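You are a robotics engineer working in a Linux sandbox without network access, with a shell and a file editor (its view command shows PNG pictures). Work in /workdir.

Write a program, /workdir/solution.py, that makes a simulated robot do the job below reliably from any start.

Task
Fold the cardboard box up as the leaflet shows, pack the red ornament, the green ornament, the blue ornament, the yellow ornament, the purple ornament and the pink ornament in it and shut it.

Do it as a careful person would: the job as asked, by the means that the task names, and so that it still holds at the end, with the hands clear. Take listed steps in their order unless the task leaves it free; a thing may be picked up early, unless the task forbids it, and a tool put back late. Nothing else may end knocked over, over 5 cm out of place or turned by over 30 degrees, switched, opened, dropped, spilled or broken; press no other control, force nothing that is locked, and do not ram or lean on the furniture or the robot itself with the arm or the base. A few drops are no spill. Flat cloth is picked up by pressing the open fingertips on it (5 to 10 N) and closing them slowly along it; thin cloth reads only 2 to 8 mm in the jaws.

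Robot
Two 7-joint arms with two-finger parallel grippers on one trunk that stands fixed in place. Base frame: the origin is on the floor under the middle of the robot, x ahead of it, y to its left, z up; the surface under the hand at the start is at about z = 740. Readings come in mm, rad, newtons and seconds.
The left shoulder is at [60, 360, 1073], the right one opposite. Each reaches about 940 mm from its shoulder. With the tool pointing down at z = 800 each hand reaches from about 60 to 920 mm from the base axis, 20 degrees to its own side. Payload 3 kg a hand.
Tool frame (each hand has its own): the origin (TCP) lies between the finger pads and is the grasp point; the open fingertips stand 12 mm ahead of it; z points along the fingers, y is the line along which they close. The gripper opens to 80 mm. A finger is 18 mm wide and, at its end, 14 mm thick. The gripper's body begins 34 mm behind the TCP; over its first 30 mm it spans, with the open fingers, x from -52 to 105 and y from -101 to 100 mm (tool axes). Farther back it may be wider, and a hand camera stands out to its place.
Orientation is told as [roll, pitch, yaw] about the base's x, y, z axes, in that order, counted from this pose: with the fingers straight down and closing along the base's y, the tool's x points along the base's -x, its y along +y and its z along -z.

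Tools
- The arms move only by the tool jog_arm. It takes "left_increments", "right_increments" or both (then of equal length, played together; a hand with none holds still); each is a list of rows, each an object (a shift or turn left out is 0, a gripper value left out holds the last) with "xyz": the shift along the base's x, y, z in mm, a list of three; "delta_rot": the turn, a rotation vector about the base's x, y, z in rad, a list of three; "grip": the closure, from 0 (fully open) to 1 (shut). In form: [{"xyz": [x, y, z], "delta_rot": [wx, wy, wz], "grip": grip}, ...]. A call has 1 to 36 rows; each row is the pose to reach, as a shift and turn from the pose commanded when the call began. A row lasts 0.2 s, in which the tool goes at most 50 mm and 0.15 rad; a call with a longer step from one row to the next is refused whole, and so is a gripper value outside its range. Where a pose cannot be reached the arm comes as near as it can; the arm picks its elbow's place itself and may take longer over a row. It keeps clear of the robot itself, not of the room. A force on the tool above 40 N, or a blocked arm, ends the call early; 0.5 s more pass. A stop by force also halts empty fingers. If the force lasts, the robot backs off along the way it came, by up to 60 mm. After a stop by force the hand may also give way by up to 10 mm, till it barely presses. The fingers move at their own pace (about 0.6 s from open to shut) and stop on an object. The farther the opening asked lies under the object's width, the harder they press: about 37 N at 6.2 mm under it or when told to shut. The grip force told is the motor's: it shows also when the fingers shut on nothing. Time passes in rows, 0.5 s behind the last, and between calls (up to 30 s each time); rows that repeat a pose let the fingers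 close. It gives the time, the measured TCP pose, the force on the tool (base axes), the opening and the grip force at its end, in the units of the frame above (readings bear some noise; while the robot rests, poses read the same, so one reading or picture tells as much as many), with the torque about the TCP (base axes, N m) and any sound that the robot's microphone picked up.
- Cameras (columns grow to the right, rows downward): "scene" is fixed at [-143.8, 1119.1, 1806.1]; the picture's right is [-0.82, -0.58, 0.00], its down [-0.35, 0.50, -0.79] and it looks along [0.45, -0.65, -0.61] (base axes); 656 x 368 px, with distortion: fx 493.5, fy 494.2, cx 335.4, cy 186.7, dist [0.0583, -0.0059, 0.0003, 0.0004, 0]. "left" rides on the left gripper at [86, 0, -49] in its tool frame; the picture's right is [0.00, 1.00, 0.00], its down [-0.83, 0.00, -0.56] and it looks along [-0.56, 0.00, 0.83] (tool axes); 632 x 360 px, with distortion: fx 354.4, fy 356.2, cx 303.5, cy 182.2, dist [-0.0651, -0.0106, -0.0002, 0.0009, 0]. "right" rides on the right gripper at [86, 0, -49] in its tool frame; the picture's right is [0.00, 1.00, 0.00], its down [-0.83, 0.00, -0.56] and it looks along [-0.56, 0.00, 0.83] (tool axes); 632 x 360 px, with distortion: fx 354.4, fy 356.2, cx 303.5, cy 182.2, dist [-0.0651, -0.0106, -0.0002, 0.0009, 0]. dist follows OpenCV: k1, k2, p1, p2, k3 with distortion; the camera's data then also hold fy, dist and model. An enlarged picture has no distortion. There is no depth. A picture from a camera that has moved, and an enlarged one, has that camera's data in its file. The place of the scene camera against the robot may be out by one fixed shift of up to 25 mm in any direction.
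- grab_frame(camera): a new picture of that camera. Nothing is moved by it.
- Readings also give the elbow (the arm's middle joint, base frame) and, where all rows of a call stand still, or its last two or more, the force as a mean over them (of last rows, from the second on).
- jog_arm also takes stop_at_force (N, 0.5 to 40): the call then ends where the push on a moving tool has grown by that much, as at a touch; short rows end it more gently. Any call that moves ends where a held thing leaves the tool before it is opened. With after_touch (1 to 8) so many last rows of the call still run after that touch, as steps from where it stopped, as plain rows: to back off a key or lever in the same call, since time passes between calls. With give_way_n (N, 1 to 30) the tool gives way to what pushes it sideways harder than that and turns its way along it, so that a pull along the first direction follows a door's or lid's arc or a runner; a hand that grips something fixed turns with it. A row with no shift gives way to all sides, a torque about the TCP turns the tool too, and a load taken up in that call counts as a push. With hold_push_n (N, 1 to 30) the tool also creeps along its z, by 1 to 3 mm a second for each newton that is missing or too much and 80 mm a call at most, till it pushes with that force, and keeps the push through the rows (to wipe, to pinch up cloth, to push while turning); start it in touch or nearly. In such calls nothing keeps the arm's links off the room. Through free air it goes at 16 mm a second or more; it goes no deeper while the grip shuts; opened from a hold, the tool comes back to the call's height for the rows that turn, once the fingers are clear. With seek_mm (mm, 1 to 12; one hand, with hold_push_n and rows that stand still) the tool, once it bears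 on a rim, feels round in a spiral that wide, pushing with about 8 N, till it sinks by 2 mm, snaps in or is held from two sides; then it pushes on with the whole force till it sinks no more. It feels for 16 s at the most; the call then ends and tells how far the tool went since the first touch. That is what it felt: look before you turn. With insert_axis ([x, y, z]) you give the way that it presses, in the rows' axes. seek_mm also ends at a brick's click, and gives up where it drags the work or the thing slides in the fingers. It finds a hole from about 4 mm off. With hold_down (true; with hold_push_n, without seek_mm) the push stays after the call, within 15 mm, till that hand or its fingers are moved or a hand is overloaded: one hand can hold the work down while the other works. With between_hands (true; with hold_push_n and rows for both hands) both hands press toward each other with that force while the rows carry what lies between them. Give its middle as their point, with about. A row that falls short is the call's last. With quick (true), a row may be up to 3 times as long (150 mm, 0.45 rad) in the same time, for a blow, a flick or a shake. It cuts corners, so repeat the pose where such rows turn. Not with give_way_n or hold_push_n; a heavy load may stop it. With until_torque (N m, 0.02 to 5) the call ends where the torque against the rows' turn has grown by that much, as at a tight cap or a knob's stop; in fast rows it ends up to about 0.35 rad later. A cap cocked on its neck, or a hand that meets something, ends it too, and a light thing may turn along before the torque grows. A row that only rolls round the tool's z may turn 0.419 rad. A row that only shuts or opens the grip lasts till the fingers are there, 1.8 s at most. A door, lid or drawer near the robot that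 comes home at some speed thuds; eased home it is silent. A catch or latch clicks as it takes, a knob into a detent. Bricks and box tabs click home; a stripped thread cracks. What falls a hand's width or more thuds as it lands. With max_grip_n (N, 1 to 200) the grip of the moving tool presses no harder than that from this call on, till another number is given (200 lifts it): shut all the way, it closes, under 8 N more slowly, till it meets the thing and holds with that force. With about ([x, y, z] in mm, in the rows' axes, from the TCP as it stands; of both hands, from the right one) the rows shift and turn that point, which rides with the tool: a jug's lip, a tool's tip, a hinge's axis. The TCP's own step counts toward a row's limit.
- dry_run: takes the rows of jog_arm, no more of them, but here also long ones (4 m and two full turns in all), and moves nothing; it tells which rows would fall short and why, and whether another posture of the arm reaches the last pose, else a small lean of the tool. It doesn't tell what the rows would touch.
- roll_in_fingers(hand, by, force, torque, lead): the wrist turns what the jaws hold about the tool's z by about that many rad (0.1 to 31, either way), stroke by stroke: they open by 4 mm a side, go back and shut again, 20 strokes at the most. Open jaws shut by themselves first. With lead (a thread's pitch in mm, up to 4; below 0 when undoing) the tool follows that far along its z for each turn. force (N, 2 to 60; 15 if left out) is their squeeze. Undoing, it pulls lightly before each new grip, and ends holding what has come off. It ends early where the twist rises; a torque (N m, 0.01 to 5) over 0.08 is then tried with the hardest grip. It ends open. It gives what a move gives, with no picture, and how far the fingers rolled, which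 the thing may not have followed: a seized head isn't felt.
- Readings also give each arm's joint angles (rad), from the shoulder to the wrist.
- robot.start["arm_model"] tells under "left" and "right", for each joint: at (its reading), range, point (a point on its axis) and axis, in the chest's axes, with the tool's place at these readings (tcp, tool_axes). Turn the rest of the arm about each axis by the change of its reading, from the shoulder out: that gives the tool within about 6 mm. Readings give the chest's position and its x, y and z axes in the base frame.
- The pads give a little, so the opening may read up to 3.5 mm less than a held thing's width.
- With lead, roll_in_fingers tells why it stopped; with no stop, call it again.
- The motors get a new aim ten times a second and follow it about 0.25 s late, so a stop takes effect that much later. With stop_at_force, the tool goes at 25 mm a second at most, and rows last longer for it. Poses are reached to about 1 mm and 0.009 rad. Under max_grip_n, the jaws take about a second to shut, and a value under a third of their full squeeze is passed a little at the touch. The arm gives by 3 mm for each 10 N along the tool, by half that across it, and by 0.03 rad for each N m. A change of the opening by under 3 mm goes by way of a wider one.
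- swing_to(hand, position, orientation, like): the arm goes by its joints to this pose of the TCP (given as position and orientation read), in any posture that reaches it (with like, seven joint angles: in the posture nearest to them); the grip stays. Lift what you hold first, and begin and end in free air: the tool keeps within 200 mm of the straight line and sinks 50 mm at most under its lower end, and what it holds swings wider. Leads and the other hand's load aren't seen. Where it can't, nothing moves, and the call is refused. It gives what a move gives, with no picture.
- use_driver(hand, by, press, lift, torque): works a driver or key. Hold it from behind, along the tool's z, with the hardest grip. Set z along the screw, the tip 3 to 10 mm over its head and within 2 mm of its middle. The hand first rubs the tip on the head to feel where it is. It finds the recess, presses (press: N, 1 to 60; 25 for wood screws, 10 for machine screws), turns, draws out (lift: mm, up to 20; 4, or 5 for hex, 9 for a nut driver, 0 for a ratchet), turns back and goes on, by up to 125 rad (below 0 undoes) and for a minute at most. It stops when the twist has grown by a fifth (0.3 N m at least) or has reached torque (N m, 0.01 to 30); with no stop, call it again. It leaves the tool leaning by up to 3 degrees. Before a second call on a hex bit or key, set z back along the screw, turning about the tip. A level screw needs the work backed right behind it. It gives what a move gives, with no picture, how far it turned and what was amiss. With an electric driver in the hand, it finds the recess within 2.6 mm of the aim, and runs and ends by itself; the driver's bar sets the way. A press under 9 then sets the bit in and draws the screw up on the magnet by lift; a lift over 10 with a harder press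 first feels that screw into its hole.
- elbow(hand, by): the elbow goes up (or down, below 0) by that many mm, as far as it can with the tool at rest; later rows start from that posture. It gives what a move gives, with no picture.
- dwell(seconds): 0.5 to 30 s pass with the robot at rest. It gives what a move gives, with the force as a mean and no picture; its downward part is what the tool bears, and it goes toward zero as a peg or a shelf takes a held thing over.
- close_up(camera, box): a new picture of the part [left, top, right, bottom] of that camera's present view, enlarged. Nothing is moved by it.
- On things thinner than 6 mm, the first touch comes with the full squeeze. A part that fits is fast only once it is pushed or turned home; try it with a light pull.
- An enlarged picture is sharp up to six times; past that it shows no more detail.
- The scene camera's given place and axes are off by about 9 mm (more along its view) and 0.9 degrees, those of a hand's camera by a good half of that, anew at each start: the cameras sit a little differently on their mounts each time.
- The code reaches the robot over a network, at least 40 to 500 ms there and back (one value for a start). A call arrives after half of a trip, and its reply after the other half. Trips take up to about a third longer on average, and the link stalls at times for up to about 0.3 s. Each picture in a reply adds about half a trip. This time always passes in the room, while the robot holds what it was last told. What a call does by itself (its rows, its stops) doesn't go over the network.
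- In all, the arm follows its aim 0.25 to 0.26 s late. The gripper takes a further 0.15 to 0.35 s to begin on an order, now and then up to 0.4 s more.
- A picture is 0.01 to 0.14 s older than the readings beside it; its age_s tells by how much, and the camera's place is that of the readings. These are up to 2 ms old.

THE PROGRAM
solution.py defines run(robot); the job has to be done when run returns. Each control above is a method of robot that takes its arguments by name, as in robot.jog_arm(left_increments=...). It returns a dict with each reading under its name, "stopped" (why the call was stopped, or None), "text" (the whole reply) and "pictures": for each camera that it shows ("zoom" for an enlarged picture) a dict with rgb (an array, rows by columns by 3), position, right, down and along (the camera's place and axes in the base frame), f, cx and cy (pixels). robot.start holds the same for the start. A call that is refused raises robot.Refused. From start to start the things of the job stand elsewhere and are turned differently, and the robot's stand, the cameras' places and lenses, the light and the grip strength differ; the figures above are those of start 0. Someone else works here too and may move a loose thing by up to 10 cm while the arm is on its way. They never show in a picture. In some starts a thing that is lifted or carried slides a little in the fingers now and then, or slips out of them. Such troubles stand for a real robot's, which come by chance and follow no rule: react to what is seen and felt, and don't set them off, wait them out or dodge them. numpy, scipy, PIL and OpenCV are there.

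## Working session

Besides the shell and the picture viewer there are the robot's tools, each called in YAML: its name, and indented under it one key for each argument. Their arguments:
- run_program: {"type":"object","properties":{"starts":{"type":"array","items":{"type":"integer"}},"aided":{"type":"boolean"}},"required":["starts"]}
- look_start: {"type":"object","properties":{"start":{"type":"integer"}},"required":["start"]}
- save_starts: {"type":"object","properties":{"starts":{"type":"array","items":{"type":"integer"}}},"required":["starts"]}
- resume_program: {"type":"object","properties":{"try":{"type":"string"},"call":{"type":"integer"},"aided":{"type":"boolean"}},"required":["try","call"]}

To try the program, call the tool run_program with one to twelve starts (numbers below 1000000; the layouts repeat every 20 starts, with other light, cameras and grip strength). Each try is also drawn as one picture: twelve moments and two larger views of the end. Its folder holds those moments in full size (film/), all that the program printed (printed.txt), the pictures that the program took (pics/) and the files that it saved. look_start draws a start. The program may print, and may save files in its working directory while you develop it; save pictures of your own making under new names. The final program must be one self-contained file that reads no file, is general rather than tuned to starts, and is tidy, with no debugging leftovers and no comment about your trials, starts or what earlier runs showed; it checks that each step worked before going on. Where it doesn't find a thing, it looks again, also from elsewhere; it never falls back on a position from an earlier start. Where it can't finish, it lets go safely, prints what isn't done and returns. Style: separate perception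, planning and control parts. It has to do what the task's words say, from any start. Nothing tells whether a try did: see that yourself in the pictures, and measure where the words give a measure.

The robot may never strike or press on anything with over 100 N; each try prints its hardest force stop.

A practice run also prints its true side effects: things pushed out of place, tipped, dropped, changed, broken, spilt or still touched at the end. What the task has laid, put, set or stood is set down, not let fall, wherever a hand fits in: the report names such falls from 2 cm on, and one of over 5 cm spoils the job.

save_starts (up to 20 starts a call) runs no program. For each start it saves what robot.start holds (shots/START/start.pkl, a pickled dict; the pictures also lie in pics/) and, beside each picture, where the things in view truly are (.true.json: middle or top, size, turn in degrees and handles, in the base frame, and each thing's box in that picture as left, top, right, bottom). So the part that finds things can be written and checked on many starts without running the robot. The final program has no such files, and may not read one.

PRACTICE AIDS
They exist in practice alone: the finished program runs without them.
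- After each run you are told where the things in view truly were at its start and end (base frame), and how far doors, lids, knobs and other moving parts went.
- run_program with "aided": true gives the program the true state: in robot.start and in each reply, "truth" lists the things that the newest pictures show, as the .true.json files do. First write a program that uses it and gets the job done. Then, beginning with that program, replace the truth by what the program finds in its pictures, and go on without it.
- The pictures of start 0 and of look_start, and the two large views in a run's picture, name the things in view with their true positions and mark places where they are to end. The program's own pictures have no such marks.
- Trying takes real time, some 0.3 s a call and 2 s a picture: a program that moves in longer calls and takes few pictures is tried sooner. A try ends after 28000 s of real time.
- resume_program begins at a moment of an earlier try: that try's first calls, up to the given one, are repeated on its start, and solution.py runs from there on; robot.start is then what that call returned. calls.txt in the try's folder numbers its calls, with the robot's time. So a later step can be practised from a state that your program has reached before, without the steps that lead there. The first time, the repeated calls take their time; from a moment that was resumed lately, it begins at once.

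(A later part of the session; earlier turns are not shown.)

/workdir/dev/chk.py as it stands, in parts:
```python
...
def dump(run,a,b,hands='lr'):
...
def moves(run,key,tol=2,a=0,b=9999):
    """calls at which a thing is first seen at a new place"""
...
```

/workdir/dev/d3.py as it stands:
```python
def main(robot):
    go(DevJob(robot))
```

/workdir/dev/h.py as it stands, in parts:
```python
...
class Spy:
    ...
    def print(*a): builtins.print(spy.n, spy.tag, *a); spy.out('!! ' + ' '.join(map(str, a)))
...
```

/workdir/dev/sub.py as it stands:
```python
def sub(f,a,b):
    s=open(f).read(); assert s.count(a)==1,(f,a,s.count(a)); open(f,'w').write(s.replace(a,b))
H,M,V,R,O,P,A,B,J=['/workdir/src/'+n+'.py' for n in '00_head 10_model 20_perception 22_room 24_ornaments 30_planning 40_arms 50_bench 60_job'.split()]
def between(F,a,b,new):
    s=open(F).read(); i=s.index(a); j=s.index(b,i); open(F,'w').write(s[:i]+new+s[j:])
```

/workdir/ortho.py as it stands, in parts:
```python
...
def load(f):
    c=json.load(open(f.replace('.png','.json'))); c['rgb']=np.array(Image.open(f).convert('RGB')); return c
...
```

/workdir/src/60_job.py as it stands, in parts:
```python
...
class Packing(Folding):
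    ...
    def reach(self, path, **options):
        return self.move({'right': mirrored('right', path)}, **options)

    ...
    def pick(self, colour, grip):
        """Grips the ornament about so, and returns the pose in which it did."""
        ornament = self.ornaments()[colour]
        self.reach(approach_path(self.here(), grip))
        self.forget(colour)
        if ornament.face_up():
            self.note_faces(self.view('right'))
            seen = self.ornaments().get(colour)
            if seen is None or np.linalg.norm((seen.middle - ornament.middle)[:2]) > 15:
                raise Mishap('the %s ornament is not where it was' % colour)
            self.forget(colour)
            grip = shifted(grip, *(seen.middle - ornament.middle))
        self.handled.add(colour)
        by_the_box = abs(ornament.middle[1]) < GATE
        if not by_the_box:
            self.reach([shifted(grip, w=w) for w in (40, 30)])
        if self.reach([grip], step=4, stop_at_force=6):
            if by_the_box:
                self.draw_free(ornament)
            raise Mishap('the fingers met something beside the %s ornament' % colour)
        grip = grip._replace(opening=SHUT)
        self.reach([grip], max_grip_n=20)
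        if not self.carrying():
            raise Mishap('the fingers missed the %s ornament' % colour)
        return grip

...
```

run_program:
  starts: [80,81,83,86,88]
  aided: true

```text
start 80: the program ran to its end; ended at 621 s after 387 calls; force stops 0; side effects: none; picture: runs/092_start80/film.png
truly, at the start (base frame, mm): cardboard box middle [513.0, 139.0, 741.0], turned -89.0 degrees; red ornament middle [434.0, -52.0, 754.0], turned -90.0 degrees; cardboard box inside top [515.0, 139.0, 743.0], turned -89.0 degrees; green ornament middle [434.0, -128.0, 754.0], turned -73.0 degrees; blue ornament middle [510.0, -52.0, 754.0], turned -56.0 degrees; yellow ornament middle [510.0, -128.0, 754.0], turned -39.0 degrees; purple ornament middle [586.0, -52.0, 754.0], turned -22.0 degrees; pink ornament middle [586.0, -128.0, 754.0], turned -5.0 degrees; blue t-shirt middle [477.0, -310.0, 766.0]; cardboard box left side middle [512.0, 245.0, 741.0], turned to 0.0 degrees (shut 90.0, open 0.0); grey tray middle [468.0, -310.0, 760.0], turned 90.0 degrees; cardboard box left front ear middle [422.0, 244.0, 741.0], turned to 0.0 degrees (shut 90.0, open 0.0); cardboard box front wall middle [424.0, 138.0, 741.0], turned to -0.0 degrees (shut 90.0, open 0.0); cardboard box left back ear middle [600.0, 246.0, 741.0], turned to 0.0 degrees (shut 90.0, open 0.0); cardboard box wall top middle [402.0, 138.0, 741.0], turned to -0.0 degrees (shut 90.0, open 0.0); cardboard box back wall middle [602.0, 140.0, 741.0], turned to -0.0 degrees (shut 90.0, open 0.0)
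truly, at the end (base frame, mm): cardboard box inside top [513.0, 147.0, 743.0], turned -87.0 degrees; cardboard box left lid wing middle [509.0, 229.0, 765.0], turned to 87.3 degrees (shut 90.0, open 0.0); cardboard box right lid wing middle [519.0, 64.0, 765.0], turned to 87.2 degrees (shut 90.0, open 0.0); cardboard box left side middle [506.0, 233.0, 761.0], turned to 90.4 degrees (shut 90.0, open 0.0); cardboard box right side middle [516.0, 60.0, 761.0], turned to 90.0 degrees (shut 90.0, open 0.0); cardboard box lid middle [516.0, 147.0, 779.0], turned to 91.5 degrees (shut 90.0, open 0.0); cardboard box wall top middle [445.0, 142.0, 781.0], turned to 82.5 degrees (shut 90.0, open 0.0); cardboard box back wall middle [580.0, 151.0, 761.0], turned to 89.4 degrees (shut 90.0, open 0.0); cardboard box lid flap middle [453.0, 143.0, 763.0], turned to 88.5 degrees (shut 90.0, open 0.0); cardboard box inner wall middle [449.0, 143.0, 762.0], turned to 96.4 degrees (shut 90.0, open 0.0); drying board middle [510.0, -90.0, 743.0], turned -90.0 degrees; cardboard box front wall middle [442.0, 142.0, 761.0], turned to 89.3 degrees (shut 90.0, open 0.0); green t-shirt middle [501.0, 434.0, 766.0]; cream tray middle [510.0, 435.0, 760.0], turned -90.0 degrees; box leaflet middle [886.0, 114.0, 873.0], turned -89.0 degrees; blue t-shirt middle [477.0, -310.0, 766.0]
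truly, parts that move: cardboard box left side turns from 90 (shut) to 0 (open) degrees: 0 at the start, 0 to 158.6 on the way, 90.4 at the end; cardboard box left front ear turns from 90 (shut) to 0 (open) degrees: 0 at the start, -63.1 to 155.6 on the way, 89.5 at the end; cardboard box front wall turns from 90 (shut) to 0 (open) degrees: -0 at the start, -0 to 90.9 on the way, 89.3 at the end; cardboard box left back ear turns from 90 (shut) to 0 (open) degrees: 0 at the start, -63.5 to 163.3 on the way, 94.9 at the end; cardboard box wall top turns from 90 (shut) to 0 (open) degrees: -0 at the start, -0.9 to 98.4 on the way, 82.5 at the end; cardboard box back wall turns from 90 (shut) to 0 (open) degrees: -0 at the start, -0 to 90.8 on the way, 89.4 at the end; cardboard box right side turns from 90 (shut) to 0 (open) degrees: 0 at the start, 0 to 156.4 on the way, 90 at the end; cardboard box right front ear turns from 90 (shut) to 0 (open) degrees: 0 at the start, -56 to 157.3 on the way, 89.5 at the end
251 pack red Try 1: the red ornament is not where it was.
387 shut_lid ALL DONE 621 s

start 81: the program ran to its end; ended at 615 s after 379 calls; force stops 0; side effects: none; picture: runs/092_start81/film.png
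truly, at the start (base frame, mm): cardboard box middle [458.0, 119.0, 741.0], turned -102.0 degrees; red ornament middle [376.0, -87.0, 754.0], turned -87.0 degrees; cardboard box inside top [460.0, 119.0, 743.0], turned -102.0 degrees; green ornament middle [380.0, -162.0, 754.0], turned -70.0 degrees; blue ornament middle [452.0, -83.0, 754.0], turned -53.0 degrees; yellow ornament middle [456.0, -159.0, 754.0], turned -36.0 degrees; purple ornament middle [528.0, -79.0, 754.0], turned -19.0 degrees; pink ornament middle [532.0, -155.0, 754.0], turned -2.0 degrees; cardboard box left lid wing middle [649.0, 178.0, 741.0], turned to 0.0 degrees (shut 90.0, open 0.0); folded red t-shirt middle [663.0, -322.0, 770.0], turned -89.0 degrees; cardboard box left back ear middle [566.0, 205.0, 741.0], turned to 0.0 degrees (shut 90.0, open 0.0); folded red t-shirt middle [658.0, -318.0, 750.0], turned -91.0 degrees; cardboard box lid middle [626.0, 84.0, 741.0], turned to 0.0 degrees (shut 90.0, open 0.0); cardboard box back wall middle [545.0, 101.0, 741.0], turned to -0.0 degrees (shut 90.0, open 0.0); cardboard box lid flap middle [704.0, 67.0, 741.0], turned to 0.0 degrees (shut 90.0, open 0.0); cardboard box left side middle [480.0, 223.0, 741.0], turned to 0.0 degrees (shut 90.0, open 0.0)
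truly, at the end (base frame, mm): cardboard box inside top [498.0, 115.0, 743.0], turned -89.0 degrees; cardboard box right lid wing middle [501.0, 32.0, 765.0], turned to 87.2 degrees (shut 90.0, open 0.0); cardboard box left lid wing middle [499.0, 197.0, 765.0], turned to 87.3 degrees (shut 90.0, open 0.0); cardboard box right side middle [498.0, 28.0, 761.0], turned to 90.0 degrees (shut 90.0, open 0.0); cardboard box left side middle [495.0, 201.0, 761.0], turned to 90.7 degrees (shut 90.0, open 0.0); cardboard box lid middle [502.0, 115.0, 779.0], turned to 92.2 degrees (shut 90.0, open 0.0); cardboard box wall top middle [430.0, 114.0, 781.0], turned to 81.2 degrees (shut 90.0, open 0.0); cardboard box back wall middle [566.0, 116.0, 761.0], turned to 88.9 degrees (shut 90.0, open 0.0); cardboard box lid flap middle [438.0, 114.0, 763.0], turned to 87.7 degrees (shut 90.0, open 0.0); cardboard box inner wall middle [434.0, 114.0, 762.0], turned to 97.6 degrees (shut 90.0, open 0.0); cardboard box front wall middle [427.0, 114.0, 761.0], turned to 89.3 degrees (shut 90.0, open 0.0); green t-shirt middle [451.0, 387.0, 766.0]; drying board middle [454.0, -121.0, 743.0], turned -87.0 degrees; cream tray middle [460.0, 388.0, 760.0], turned -90.0 degrees; box leaflet middle [834.0, 15.0, 873.0], turned -90.0 degrees; folded red t-shirt middle [663.0, -322.0, 770.0], turned -89.0 degrees
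truly, parts that move: cardboard box left lid wing turns from 90 (shut) to 0 (open) degrees: 0 at the start, -0.1 to 112.8 on the way, 87.3 at the end; cardboard box left back ear turns from 90 (shut) to 0 (open) degrees: 0 at the start, -66.3 to 164.1 on the way, 95 at the end; cardboard box lid turns from 90 (shut) to 0 (open) degrees: 0 at the start, 0 to 92.2 on the way, 92.2 at the end; cardboard box back wall turns from 90 (shut) to 0 (open) degrees: -0 at the start, -0 to 90.8 on the way, 88.9 at the end; cardboard box lid flap turns from 90 (shut) to 0 (open) degrees: 0 at the start, 0 to 105.8 on the way, 87.7 at the end; cardboard box left side turns from 90 (shut) to 0 (open) degrees: 0 at the start, 0 to 159.4 on the way, 90.7 at the end; cardboard box right lid wing turns from 90 (shut) to 0 (open) degrees: 0 at the start, -0.3 to 99.6 on the way, 87.2 at the end; cardboard box right back ear turns from 90 (shut) to 0 (open) degrees: 0 at the start, -59.8 to 161.9 on the way, 94 at the end
379 shut_lid ALL DONE 614 s

start 83: the program ran to its end; ended at 695 s after 410 calls; force stops 0; side effects: none; picture: runs/092_start83/film.png
truly, at the start (base frame, mm): cardboard box middle [524.0, 150.0, 741.0], turned -96.0 degrees; red ornament middle [423.0, -48.0, 754.0], turned -90.0 degrees; cardboard box inside top [525.0, 150.0, 743.0], turned -96.0 degrees; green ornament middle [423.0, -124.0, 754.0], turned -73.0 degrees; blue ornament middle [499.0, -48.0, 754.0], turned -56.0 degrees; yellow ornament middle [499.0, -124.0, 754.0], turned -39.0 degrees; purple ornament middle [575.0, -48.0, 754.0], turned -22.0 degrees; pink ornament middle [575.0, -124.0, 754.0], turned -5.0 degrees; blue t-shirt middle [477.0, -310.0, 766.0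]; grey tray middle [468.0, -310.0, 760.0], turned 90.0 degrees; cardboard box left side middle [536.0, 256.0, 741.0], turned to 0.0 degrees (shut 90.0, open 0.0); cardboard box left back ear middle [623.0, 245.0, 741.0], turned to 0.0 degrees (shut 90.0, open 0.0); cardboard box left front ear middle [446.0, 265.0, 741.0], turned to -0.0 degrees (shut 90.0, open 0.0); drying board middle [499.0, -86.0, 743.0], turned -90.0 degrees; cardboard box back wall middle [612.0, 140.0, 741.0], turned to 0.0 degrees (shut 90.0, open 0.0); green t-shirt middle [501.0, 434.0, 766.0]
truly, at the end (base frame, mm): cardboard box inside top [502.0, 153.0, 743.0], turned -88.0 degrees; cardboard box left lid wing middle [500.0, 235.0, 765.0], turned to 87.3 degrees (shut 90.0, open 0.0); cardboard box right lid wing middle [505.0, 70.0, 765.0], turned to 87.2 degrees (shut 90.0, open 0.0); cardboard box left side middle [498.0, 239.0, 761.0], turned to 90.7 degrees (shut 90.0, open 0.0); cardboard box right side middle [503.0, 66.0, 761.0], turned to 90.0 degrees (shut 90.0, open 0.0); cardboard box lid middle [505.0, 153.0, 779.0], turned to 90.6 degrees (shut 90.0, open 0.0); cardboard box wall top middle [434.0, 151.0, 781.0], turned to 81.2 degrees (shut 90.0, open 0.0); cardboard box back wall middle [569.0, 155.0, 761.0], turned to 90.3 degrees (shut 90.0, open 0.0); cardboard box lid flap middle [441.0, 151.0, 763.0], turned to 89.7 degrees (shut 90.0, open 0.0); cardboard box inner wall middle [438.0, 151.0, 762.0], turned to 97.6 degrees (shut 90.0, open 0.0); drying board middle [499.0, -86.0, 743.0], turned -90.0 degrees; green t-shirt middle [501.0, 434.0, 766.0]; cardboard box front wall middle [431.0, 151.0, 761.0], turned to 89.3 degrees (shut 90.0, open 0.0); cream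 tray middle [510.0, 435.0, 760.0], turned -90.0 degrees; box leaflet middle [893.0, 76.0, 873.0], turned -91.0 degrees; blue t-shirt middle [477.0, -310.0, 766.0]
truly, parts that move: cardboard box left side turns from 90 (shut) to 0 (open) degrees: 0 at the start, 0 to 159 on the way, 90.7 at the end; cardboard box left back ear turns from 90 (shut) to 0 (open) degrees: 0 at the start, -65.3 to 161.8 on the way, 94.2 at the end; cardboard box left front ear turns from 90 (shut) to 0 (open) degrees: -0 at the start, -64.8 to 152.3 on the way, 89.5 at the end; cardboard box back wall turns from 90 (shut) to 0 (open) degrees: 0 at the start, -0.7 to 90.8 on the way, 90.3 at the end; cardboard box right side turns from 90 (shut) to 0 (open) degrees: 0 at the start, 0 to 156.1 on the way, 90 at the end; cardboard box right back ear turns from 90 (shut) to 0 (open) degrees: 0 at the start, -55.7 to 165.1 on the way, 95.9 at the end; cardboard box right front ear turns from 90 (shut) to 0 (open) degrees: -0 at the start, -55.3 to 156.7 on the way, 89.5 at the end; cardboard box inner wall turns from 90 (shut) to 0 (open) degrees: -0 at the start, -0.6 to 111.1 on the way, 97.6 at the end
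145 roll_front Try 1: the tabs are stuck on the floor.
410 shut_lid ALL DONE 694 s

start 86: the program ran to its end; ended at 715 s after 405 calls; force stops 0; side effects: none; picture: runs/092_start86/film.png
truly, at the start (base frame, mm): cardboard box middle [388.0, 148.0, 741.0], turned -103.0 degrees; red ornament middle [403.0, -45.0, 754.0], turned -91.0 degrees; cardboard box inside top [389.0, 147.0, 743.0], turned -103.0 degrees; green ornament middle [402.0, -121.0, 754.0], turned -74.0 degrees; blue ornament middle [479.0, -46.0, 754.0], turned -57.0 degrees; yellow ornament middle [479.0, -122.0, 754.0], turned -40.0 degrees; purple ornament middle [555.0, -47.0, 754.0], turned -23.0 degrees; pink ornament middle [554.0, -123.0, 754.0], turned -6.0 degrees; cardboard box left back ear middle [496.0, 232.0, 741.0], turned to 0.0 degrees (shut 90.0, open 0.0); cardboard box left lid wing middle [579.0, 204.0, 741.0], turned to 0.0 degrees (shut 90.0, open 0.0); cardboard box back wall middle [474.0, 128.0, 741.0], turned to -0.0 degrees (shut 90.0, open 0.0); cardboard box left side middle [411.0, 251.0, 741.0], turned to 0.0 degrees (shut 90.0, open 0.0); blue t-shirt middle [427.0, -310.0, 766.0]; cardboard box lid middle [556.0, 110.0, 741.0], turned to -0.0 degrees (shut 90.0, open 0.0); drying board middle [479.0, -84.0, 743.0], turned -91.0 degrees; grey tray middle [418.0, -310.0, 760.0], turned 90.0 degrees
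truly, at the end (base frame, mm): cardboard box inside top [499.0, 155.0, 743.0], turned -88.0 degrees; cardboard box left lid wing middle [497.0, 237.0, 765.0], turned to 87.4 degrees (shut 90.0, open 0.0); cardboard box right lid wing middle [503.0, 72.0, 765.0], turned to 87.2 degrees (shut 90.0, open 0.0); cardboard box right side middle [501.0, 68.0, 761.0], turned to 89.9 degrees (shut 90.0, open 0.0); cardboard box left side middle [495.0, 241.0, 761.0], turned to 91.0 degrees (shut 90.0, open 0.0); cardboard box lid middle [503.0, 155.0, 779.0], turned to 91.2 degrees (shut 90.0, open 0.0); cardboard box wall top middle [432.0, 152.0, 781.0], turned to 82.2 degrees (shut 90.0, open 0.0); cardboard box back wall middle [567.0, 157.0, 761.0], turned to 90.1 degrees (shut 90.0, open 0.0); cardboard box lid flap middle [439.0, 153.0, 762.0], turned to 89.0 degrees (shut 90.0, open 0.0); cardboard box inner wall middle [435.0, 153.0, 762.0], turned to 96.7 degrees (shut 90.0, open 0.0); drying board middle [479.0, -84.0, 743.0], turned -91.0 degrees; cardboard box front wall middle [428.0, 152.0, 761.0], turned to 89.3 degrees (shut 90.0, open 0.0); green t-shirt middle [451.0, 434.0, 766.0]; cream tray middle [460.0, 435.0, 760.0], turned -90.0 degrees; box leaflet middle [839.0, 89.0, 873.0], turned -92.0 degrees; folded red t-shirt middle [657.0, -268.0, 750.0], turned -91.0 degrees
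truly, parts that move: cardboard box left back ear turns from 90 (shut) to 0 (open) degrees: 0 at the start, -70.5 to 166.3 on the way, 96.7 at the end; cardboard box left lid wing turns from 90 (shut) to 0 (open) degrees: 0 at the start, -0.2 to 102.1 on the way, 87.4 at the end; cardboard box back wall turns from 90 (shut) to 0 (open) degrees: -0 at the start, -0 to 90.9 on the way, 90.1 at the end; cardboard box left side turns from 90 (shut) to 0 (open) degrees: 0 at the start, 0 to 160.3 on the way, 91 at the end; cardboard box lid turns from 90 (shut) to 0 (open) degrees: -0 at the start, -0 to 91.2 on the way, 91.2 at the end; cardboard box right lid wing turns from 90 (shut) to 0 (open) degrees: 0 at the start, 0 to 108.7 on the way, 87.2 at the end; cardboard box right back ear turns from 90 (shut) to 0 (open) degrees: 0 at the start, -55.5 to 164.2 on the way, 95.6 at the end; cardboard box right side turns from 90 (shut) to 0 (open) degrees: 0 at the start, 0 to 156 on the way, 89.9 at the end
259 pack red Try 1: the fingers met something beside the red ornament.
405 shut_lid ALL DONE 714 s

start 88: the program ran to its end; ended at 756 s after 382 calls; force stops 0; side effects: none; picture: runs/092_start88/film.png
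truly, at the start (base frame, mm): cardboard box middle [412.0, 119.0, 741.0], turned -95.0 degrees; red ornament middle [421.0, -87.0, 754.0], turned -92.0 degrees; cardboard box inside top [414.0, 119.0, 743.0], turned -95.0 degrees; green ornament middle [418.0, -163.0, 754.0], turned -75.0 degrees; blue ornament middle [497.0, -89.0, 754.0], turned -58.0 degrees; yellow ornament middle [494.0, -165.0, 754.0], turned -41.0 degrees; purple ornament middle [573.0, -92.0, 754.0], turned -24.0 degrees; pink ornament middle [570.0, -168.0, 754.0], turned -7.0 degrees; blue t-shirt middle [427.0, -360.0, 766.0]; drying board middle [496.0, -127.0, 743.0], turned -92.0 degrees; grey tray middle [418.0, -360.0, 760.0], turned 90.0 degrees; folded red t-shirt middle [663.0, -322.0, 770.0], turned -89.0 degrees; cardboard box back wall middle [501.0, 111.0, 741.0], turned to -0.0 degrees (shut 90.0, open 0.0); folded red t-shirt middle [658.0, -318.0, 750.0], turned -91.0 degrees; cardboard box lid middle [584.0, 103.0, 741.0], turned to -0.0 degrees (shut 90.0, open 0.0); cardboard box left back ear middle [510.0, 216.0, 741.0], turned to 0.0 degrees (shut 90.0, open 0.0)
truly, at the end (base frame, mm): cardboard box inside top [499.0, 106.0, 743.0], turned -90.0 degrees; cardboard box right lid wing middle [500.0, 23.0, 765.0], turned to 87.4 degrees (shut 90.0, open 0.0); cardboard box left lid wing middle [500.0, 188.0, 765.0], turned to 87.4 degrees (shut 90.0, open 0.0); cardboard box right side middle [497.0, 20.0, 761.0], turned to 90.9 degrees (shut 90.0, open 0.0); cardboard box left side middle [497.0, 192.0, 761.0], turned to 91.2 degrees (shut 90.0, open 0.0); cardboard box lid middle [502.0, 106.0, 779.0], turned to 91.3 degrees (shut 90.0, open 0.0); cardboard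 box wall top middle [431.0, 106.0, 781.0], turned to 80.9 degrees (shut 90.0, open 0.0); cardboard box back wall middle [566.0, 106.0, 761.0], turned to 89.8 degrees (shut 90.0, open 0.0); drying board middle [496.0, -127.0, 743.0], turned -92.0 degrees; cardboard box lid flap middle [438.0, 106.0, 763.0], turned to 88.8 degrees (shut 90.0, open 0.0); cardboard box inner wall middle [435.0, 106.0, 762.0], turned to 97.9 degrees (shut 90.0, open 0.0); cardboard box front wall middle [428.0, 106.0, 761.0], turned to 89.3 degrees (shut 90.0, open 0.0); green t-shirt middle [451.0, 385.0, 766.0]; cream tray middle [460.0, 385.0, 760.0], turned -90.0 degrees; box leaflet middle [832.0, 72.0, 873.0], turned -92.0 degrees; folded red t-shirt middle [658.0, -318.0, 750.0], turned -91.0 degrees
truly, parts that move: cardboard box back wall turns from 90 (shut) to 0 (open) degrees: -0 at the start, -0 to 90.9 on the way, 89.8 at the end; cardboard box lid turns from 90 (shut) to 0 (open) degrees: -0 at the start, -0 to 91.3 on the way, 91.3 at the end; cardboard box left back ear turns from 90 (shut) to 0 (open) degrees: 0 at the start, -70.5 to 164.9 on the way, 96.3 at the end; cardboard box right back ear turns from 90 (shut) to 0 (open) degrees: 0 at the start, -68.8 to 166.1 on the way, 96.6 at the end; cardboard box right side turns from 90 (shut) to 0 (open) degrees: 0 at the start, 0 to 159.7 on the way, 90.9 at the end; cardboard box right lid wing turns from 90 (shut) to 0 (open) degrees: 0 at the start, 0 to 99.6 on the way, 87.4 at the end; cardboard box left front ear turns from 90 (shut) to 0 (open) degrees: 0 at the start, -70 to 156.4 on the way, 89.5 at the end; cardboard box left side turns from 90 (shut) to 0 (open) degrees: 0 at the start, 0 to 160.2 on the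 way, 91.2 at the end
382 shut_lid ALL DONE 755 s
```

```bash
cd /workdir; for s in 80 86; do grep -A9 "== pack red" runs/092_start$s/dev.txt | cut -c1-170; done; grep -h "#" runs/092_*/dev.txt | grep -v heard | cut -c1-150; cat > /tmp/q.py <<'E'
exec(open('/workdir/dev/chk.py').read())
moves('092_start86','red ornament',3,0,275); moves('092_start80','red ornament',3,0,262); dump('092_start86',256,260,'r')
dump('092_start83',126,146,'r')
E
timeout 200 python /tmp/q.py | cut -c1-130
```

```text
== pack red
244  405s look lr  found 0.97 err [-1.   0.3] 0.5
249 orn red [-1.4  1.9 -1. ] gre [-0.7  0.3 -1. ] blu [-0.7  1.7 -1. ] yel [-0.7  0.9 -1. ] pur [-0.4  1.3 -1. ] pin [-0.4  0.9 -1. ] | 
251 orn red [-0.6  1.3  0.3] gre [-1.5  1.4  1.4] yel [-1.8  1.4  0.7]
!! Try 1: the red ornament is not where it was.
258  419s look lr  found 0.99 err [-0.6  0.1] 0.5
262 orn red [-0.5  1.2 -1.2] gre [-0.9  0.1 -0.2] blu [-0.8  1.  -1. ] yel [-1.4 -0.1  1. ] pur [-0.4  1.  -1. ]
268  434s check found 0.97 err [0.6 0.3] 0.7
272 orn red [-0.7  1.6  0.8]
== pack green
== pack red
250  455s look lr  found 0.96 err [-0.9 -0.5] -0.1
255 orn red [-0.9  1.4 -1. ] gre [-0.8  1.1 -1. ] blu [-0.6  1.3 -1. ] yel [-1.5  1.2 -1. ] pur [-0.3  1.4 -1. ] pin [-0.3  1.3 -1. ] | 
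257 orn red [-0.9  0.1  1.9] gre [-1.7  1.   2.2] yel [-3.4  1.6  2.1]
!! Try 1: the fingers met something beside the red ornament.
266  475s look lr  found 0.96 err [-0.9 -0.5] -0.1
271 orn red [-1.2  1.4 -1. ] gre [-0.3 -0.4  2.2] blu [-0.8  1.3 -1. ] yel [-1.5 -0.3  2.1] pur [-0.5  1.4 -1. ] pin [-1.4  1.3 -1. ] | 
273 orn red [-1.2  0.7 -1. ] gre [-1.5 -0.4  2.2] blu [-1.   0.8 -1. ] yel [-2.9  0.1  2.1] pur [-0.7  0.9 -1. ] pin [-1.8  1.3 -1. ] | 
275 orn red [ 1.  1. -1.] gre [-1.3  1.2  2.2] blu [ 0.9  0.9 -1. ] yel [-2.8  1.3  2.1] pur [ 0.9  0.9 -1. ] pin [ 0.2  1.  -1. ] | 
277 orn red [ 1.9 -1.4 -1. ] gre [0.4 1.4 2.2] blu [ 1.9 -1.2 -1. ] yel [-1.3  1.8  2.1] pur [ 1.8 -1.  -1. ] pin [ 0.7 -0.8 -1. ] | 
  # 133 stopped in row 5 (right hand): the held thing left the tool; the commanded pose is now the measured one
  # 133 stopped in row 5 (right hand): the held thing left the tool; the commanded pose is now the measured one
  # 135 stopped in row 3 (right hand): the held thing left the tool; the commanded pose is now the measured one
  # 164 stopped in row 7 (right hand): the held thing left the tool; the commanded pose is now the measured one
  # 134 stopped in row 5 (right hand): the held thing left the tool; the commanded pose is now the measured one
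red ornament None->0  [403. -45. 754.] tilt 0
red ornament None->0  [434. -52. 754.] tilt 0
red ornament 249->250 pack red [475. -89. 754.] tilt 0
256 jog r7  | r [ -95.3 -194.    63.1] o59.7 F[1 0 0] rfe90 rs90 wt82 fw89 iw97 rbe96 rlw51 
258 jog r3  | r [ -93.6 -195.1   45.6] o59.7 F[ 0  1 -1] rfe90 rs90 wt82 fw89 iw97 rbe96 rlw51 
259 jog r9  | r [ -92.8 -194.3   22.3] o59.7 F[ 1 -1  1] rfe90 rs90 fw89 wt82 iw97 rbe96 rlw51 stopped in row 8 (right hand): the 
260 jog r2  | r [ -92.8 -194.3   22.4] o67.8 F[0 0 0] rfe90 rs90 fw89 wt82 iw97 rbe96 rlw51 
126 jog r6  | r [ -76.1 -126.   223.7] o80.0 F[1 0 0] lbe-30 ls92 rbe-25 lfe88 rs91 
127 swi   | r [ -73.8 -124.3  222.3] o80.0 F[-1 -1  1] lbe-30 ls92 rbe-25 lfe88 rs91 
129 jog r36  | r [-53.7 -42.2  32.9] o44.3 F[-3  1  3] rfe102 lbe-30 wt77 iw10 fw91 rs90 ls91 
130 jog r6  | r [-56.8 -43.1  21.4] o45.0 F[2 2 4] rfe92 lbe-30 wt98 fw91 iw14 rs90 ls91 
131 jog l2  | r [-56.9 -43.3  21.3] o44.9 F[1 1 4] rfe92 wt98 fw91 iw14 lbe-30 rs90 lfe90 ls91 
132 jog l3  | r [-55.6 -43.7  21. ] o44.7 F[1 0 4] rfe91 wt99 fw91 iw14 rs90 lfe90 lbe-30 ls91 rbe-25 
133 jog r7  | r [-57.7 -42.5  20.9] o27.8 F[ 2 -1  3] rfe90 wt98 iw33 fw90 rs91 lfe90 lbe-30 ls91 rbe-25 stopped in row 5 (right h
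134 jog r4  | r [-56.2 -43.4  17.5] o29.3 F[0 1 5] rfe90 iw40 wt99 fw90 rs91 lfe90 lbe-30 ls91 rbe-25 
135 jog r3  | r [-58.4 -43.5  14.3] o29.4 F[1 0 1] rfe90 iw50 fw91 wt98 rs91 lfe90 lbe-30 ls91 rbe-25 stopped in row 3 (right hand
136 jog r1  | r [-57.7 -43.8  15.7] o30.4 F[0 0 0] rfe89 iw77 fw86 wt74 rs91 lfe89 lbe-30 ls91 rbe-25 
137 jog r3  | r [-59.6 -43.9  14.5] o26.1 F[0 0 0] rfe89 iw95 fw87 wt61 rs91 lfe89 lbe-30 ls91 rbe-25 
138 jog r3  | r [-61.4 -44.3  12.8] o35.8 F[0 0 0] rfe89 iw92 fw84 wt50 rs90 lfe89 lbe-30 ls91 rbe-25 
139 jog r3  | r [-60.2 -44.4  11.8] o34.3 F[-1  1  0] rfe89 iw94 fw84 wt49 rs90 lfe89 lbe-30 ls91 rbe-25 
140 jog r3  | r [-60.1 -44.5  10.6] o34.0 F[0 0 0] rfe89 iw94 fw84 wt49 rs90 lfe89 lbe-30 ls91 rbe-25 
141 jog r3  | r [-60.2 -43.8   9.4] o34.3 F[0 0 0] rfe89 iw95 fw84 wt48 rs90 lfe89 lbe-30 ls91 rbe-25 
142 jog r3  | r [-60.5 -44.2  10.2] o34.3 F[-1  0  0] rfe89 iw95 fw84 wt48 rs90 lfe89 lbe-30 ls91 rbe-25 
143 jog r3  | r [-60.3 -44.4   9.1] o33.9 F[0 0 0] rfe89 iw95 fw84 wt48 rs90 lfe89 lbe-30 ls91 rbe-25 
144 jog r3  | r [-60.4 -44.3   9.9] o33.9 F[-1  0  0] rfe89 iw95 fw84 wt48 rs90 lfe89 lbe-30 ls91 rbe-25 
145 jog r3  | r [-60.  -43.8   8.6] o33.2 F[1 0 0] rfe89 iw97 fw84 wt46 rs90 lfe89 lbe-30 ls91 rbe-25 
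146 jog l2  | r [-60.  -43.8   8.6] o33.0 F[0 0 0] rfe89 iw98 fw84 wt46 rs90 lfe89 lbe-30 ls91 rbe-25 
```

```bash
cd /workdir && cat > /tmp/q.py <<'E'
exec(open('/workdir/dev/chk.py').read())
L=load('092_start86')
for n in (256,258,259): print(L[n][4]['right_position'],np.round(np.degrees(L[n][4]['right_orientation'])),L[n][4]['stopped'],L[n][4]['right_wrist_force'],L[n][4]['right_wrist_torque'])
print(L[259][3]['right_increments'][-1])
for s in (80,88):
    L=load('092_start%d'%s); a=[n for n,tag,*_ in L if tag.startswith('roll')]; dump('092_start%d'%s,a[3],a[14],'r')
E
timeout 200 python /tmp/q.py | cut -c1-150 | sed 's/ [lr][bf]e-\?[0-9]*//g; s/ [lr]s[0-9]*//g'; sed -n '/^def wall_roll_path/,/^def wall_top_press/p' src/30_planning.py
```

```text
[399.7, -44.0, 815.1] [ 0. -0. 45.] None [0.7, 0.3, 0.4] [0.01, -0.05, 0.02]
[401.4, -45.1, 797.6] [ 0. -0. 45.] None [-0.1, 0.8, -0.6] [-0.01, 0.02, -0.02]
[402.2, -44.3, 774.3] [ 0.  0. 45.] stopped in row 8 (right hand): the force on the tool changed by as much as was asked; the commanded pose now lies 
{'xyz': [0.0, 0.0, -30.0], 'delta_rot': [0.0, 0.0, 0.0], 'grip': 0.25}
132 jog l3  | r [-53.8 -43.7  20. ] o44.7 F[1 1 4] wt98 iw14 fw91 
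133 jog r7  | r [-56.4 -42.9  18. ] o28.5 F[-1  0  4] iw40 wt98 fw91 
134 jog r3  | r [-57.9 -43.5  14.5] o28.4 F[0 0 4] iw50 fw91 wt98 
135 jog r3  | r [-60.8 -43.2  14.2] o23.7 F[-1 -1  6] iw63 fw91 wt93 
136 jog r3  | r [-59.6 -45.3  12.4] o28.9 F[0 0 1] iw57 fw88 wt96 
137 jog r3  | r [-67.4 -44.8  11.6] o11.0 F[0 2 4] iw109 fw91 wt72 
138 jog r4  | r [-65.8 -44.8  11.1] o9.1 F[0 0 4] iw108 fw90 wt72 
139 jog r4  | r [-65.8 -44.8  11.1] o9.0 F[0 0 3] iw108 fw90 wt72 
140 jog r4  | r [-66.2 -44.    8.5] o9.1 F[-2 -2  8] fw90 iw100 wt81 
141 jog r2  | r [-67.1 -45.4   6.4] o40.3 F[0 0 0] fw89 iw98 wt81 
142 jog l6r6  | r [  19.8 -124.8  224.6] o80.1 F[1 0 0] wt81 iw98 
143 swi   | r [  19.9 -124.6  224.5] o80.1 F[-1  0  0] wt81 
133 jog l3  | r [-56.  -44.7  20.2] o44.2 F[1 0 4] wt99 fw90 iw16 
134 jog r7  | r [-55.6 -43.6  21.2] o31.6 F[2 0 2] wt98 iw29 fw90 stopped in row 5 (right hand): the held thing left
135 jog r4  | r [-56.1 -44.3  17.4] o28.0 F[1 1 5] iw42 wt99 fw90 
136 jog r3  | r [-58.7 -44.1  13.5] o28.0 F[0 0 3] iw52 fw90 wt98 
137 jog r3  | r [-65.6 -43.9  14.1] o14.4 F[-2  1  4] iw104 fw91 wt69 
138 jog r3  | r [-60.5 -44.9  10.6] o28.0 F[0 1 0] iw81 fw87 wt76 
139 jog r3  | r [-66.4 -44.9  10.5] o10.2 F[-1 -1  4] fw91 iw108 wt72 
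140 jog r4  | r [-66.6 -44.8   8.7] o8.9 F[ 0  0 -1] fw90 iw110 wt70 
141 jog r4  | r [-65.8 -45.1   9. ] o9.0 F[1 0 0] fw90 iw110 wt70 
142 jog r4  | r [-66.3 -45.    6.9] o9.1 F[ 0 -1  8] fw90 iw100 wt80 
143 jog r2  | r [-67.7 -46.    4.4] o40.2 F[0 0 0] fw89 iw99 wt80 
144 jog l6r6  | r [  16.6 -127.5  221.7] o80.1 F[0 0 0] wt80 iw99 
def wall_roll_path():
    """Goes under the lifted strip, pushes it upright and bends the inner wall over the ears."""
    return ([strip_pose(-165, w, 2, outside=True) for w in (132, 72, 35, 20, 12)]
            + [strip_edge(a, 78, a / 2) for a in range(8, 61, 6)]
            + [strip_face(*at, outside=True) for at in ((65, 10, 32), (75, 10, 32), *[(84, 10, 32)] * 3, (90, 18, 32),
                                                        *[(91, 30, 32)] * 2, (91, 45, 34), *[(91, 58, 38)] * 2)]
            + [strip_face(*at) for at in ((91, 64, 29), (91, 68, 30), (91, 68, 30), (88, 76, 30), (88, 84, 30),
                                          *[(88, 92, 30)] * 2, (88, 98, 30), *[(88, 104, 30)] * 2,
                                          (88, 113, 30, 27), (88, 122, 30, 23))])


def curled_roll_path(wall):
    """For a strip that has curled up: the front finger sets the wall upright, then the rear one comes down."""
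    def behind(wall, radius=30.0, pitch=38.0, opening=70.0):
        at = vec(8 - radius / 6 - HALF_LENGTH, STRIP_V, PLY) + radius * heading(180 - wall) + PLY * heading(270 - wall)
        return touching(at, upright(pitch=pitch), opening, (0, -opening / 2, TIP))

    first = shifted(behind(max(wall, 45)), u=-13)
    return ([shifted(first, u=-25, w=90), shifted(first, u=-25, w=32), first]
            + [behind(a) for a in np.linspace(max(wall, 45), 90, 6)]
            + [behind(90, *at) for at in ((30, 38, 61), (30, 38, 52), (30, 38, 44), (25, 34, 44), (19, 30, 40),
                                          (16, 27, 34), (15, 23, LATCH_OPENING)) for _ in range(2)])


def inner_wall_path():
    """With the front pad behind the front wall, the rear fingertip swings the inner wall down to the floor."""
    return ([strip_face(88, 122, 30, 23)._replace(opening=LATCH_OPENING)] * 2
            + [strip_pose(*at, LATCH_OPENING) for at in ((-44, 21, 11), (-43.5, 17.5, 0), (-43.5, 17.5, 0))])


def latch_paths(w):
    """The fingertip low on the inner wall; then jaws that shut slightly upward, so that the tabs slide over the floor."""
    return [strip_pose(-47.5, w, -8, LATCH_OPENING)], [latch_pose(-62, w + 0.5, -8)]


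def latch_pose(u=-66.0, w=13.0, pitch=0.0, opening=SHUT):
    return strip_pose(u, w, pitch, opening)


def wall_top_press(w):
```

```bash
cd /workdir && cat > /tmp/e.py <<'E'
exec(open('/workdir/dev/sub.py').read())
sub(J,"if self.reach([grip], step=4, stop_at_force=6):","if self.reach([grip], step=4, stop_at_force=6) and self.reach([grip], step=2, stop_at_force=4):")
E
python /tmp/e.py; cat > dev/latch.py <<'E'
exec(open('/workdir/dev/chk.py').read())
import os
for d in sorted(glob.glob('/workdir/runs/*/log.pkl')):
    r=d.split('/')[-2]
    if r<sys.argv[1]: continue
    L=pickle.load(open(d,'rb')); o=''
    rows=[l for l in L if l[1].startswith('roll') and l[2]=='jog_arm' and 'right_increments' in l[3]]
    if not rows or not rows[0][4].get('truth'): continue
    last=''
    for n,tag,name,kw,x in rows:
        T={t['name'][14:]:t for t in x['truth']}
        g=kw['right_increments'][-1].get('grip')
        s='iw%.0f wt%.0f'%(T['inner wall']['now'],T['wall top']['now']) if 'inner wall' in T and 'wall top' in T else '?'
        if g==1 and len(kw['right_increments'])==3: o+=' [%s > o%.0f w%.0f]'%(last,x['right_opening'],x['right_position'][2]-752)
        last=s
    print(r,o)
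E
timeout 500 python dev/latch.py 076
```

```text
076_start21 
076_start24 
076_start26 
076_start27 
076_start28 
077_start20  [iw50 wt98 > o10 w16]
077_start22  [iw48 wt99 > o10 w16]
077_start25  [iw47 wt99 > o24 w15] [iw53 wt98 > o10 w11]
077_start26  [iw84 wt63 > o10 w13] [iw102 wt76 > o10 w14]
077_start28  [iw48 wt98 > o10 w15]
080_start41  [iw52 wt98 > o11 w14]
080_start43  [iw47 wt99 > o24 w16] [iw51 wt98 > o24 w12] [iw72 wt81 > o10 w9] [iw101 wt78 > o11 w14]
080_start49  [iw48 wt99 > o16 w14] [iw107 wt70 > o10 w12]
083_start42  [iw52 wt98 > o10 w15]
083_start45  [iw48 wt99 > o16 w15] [iw108 wt70 > o10 w13]
083_start63  [iw49 wt98 > o15 w15] [iw108 wt70 > o10 w12]
083_start69  [iw49 wt99 > o17 w15] [iw99 wt79 > o10 w11]
085_start45  [iw90 wt65 > o10 w15]
092_start80  [iw50 wt98 > o24 w14] [iw57 wt96 > o11 w12]
092_start81  [iw51 wt98 > o10 w13]
092_start83  [iw77 wt74 > o26 w14] [iw92 wt50 > o34 w12] [iw94 wt49 > o34 w9] [iw95 wt48 > o34 w9] [iw95 wt48 > o33 w8] [iw79 wt77 > o11 w15]
092_start86  [iw48 wt99 > o20 w16] [iw77 wt79 > o10 w11]
092_start88  [iw52 wt98 > o14 w14] [iw81 wt76 > o10 w10]
```

```bash
cd /workdir; ./mk2 dev/t.py dev/d3.py
```

```text
(no output)
```

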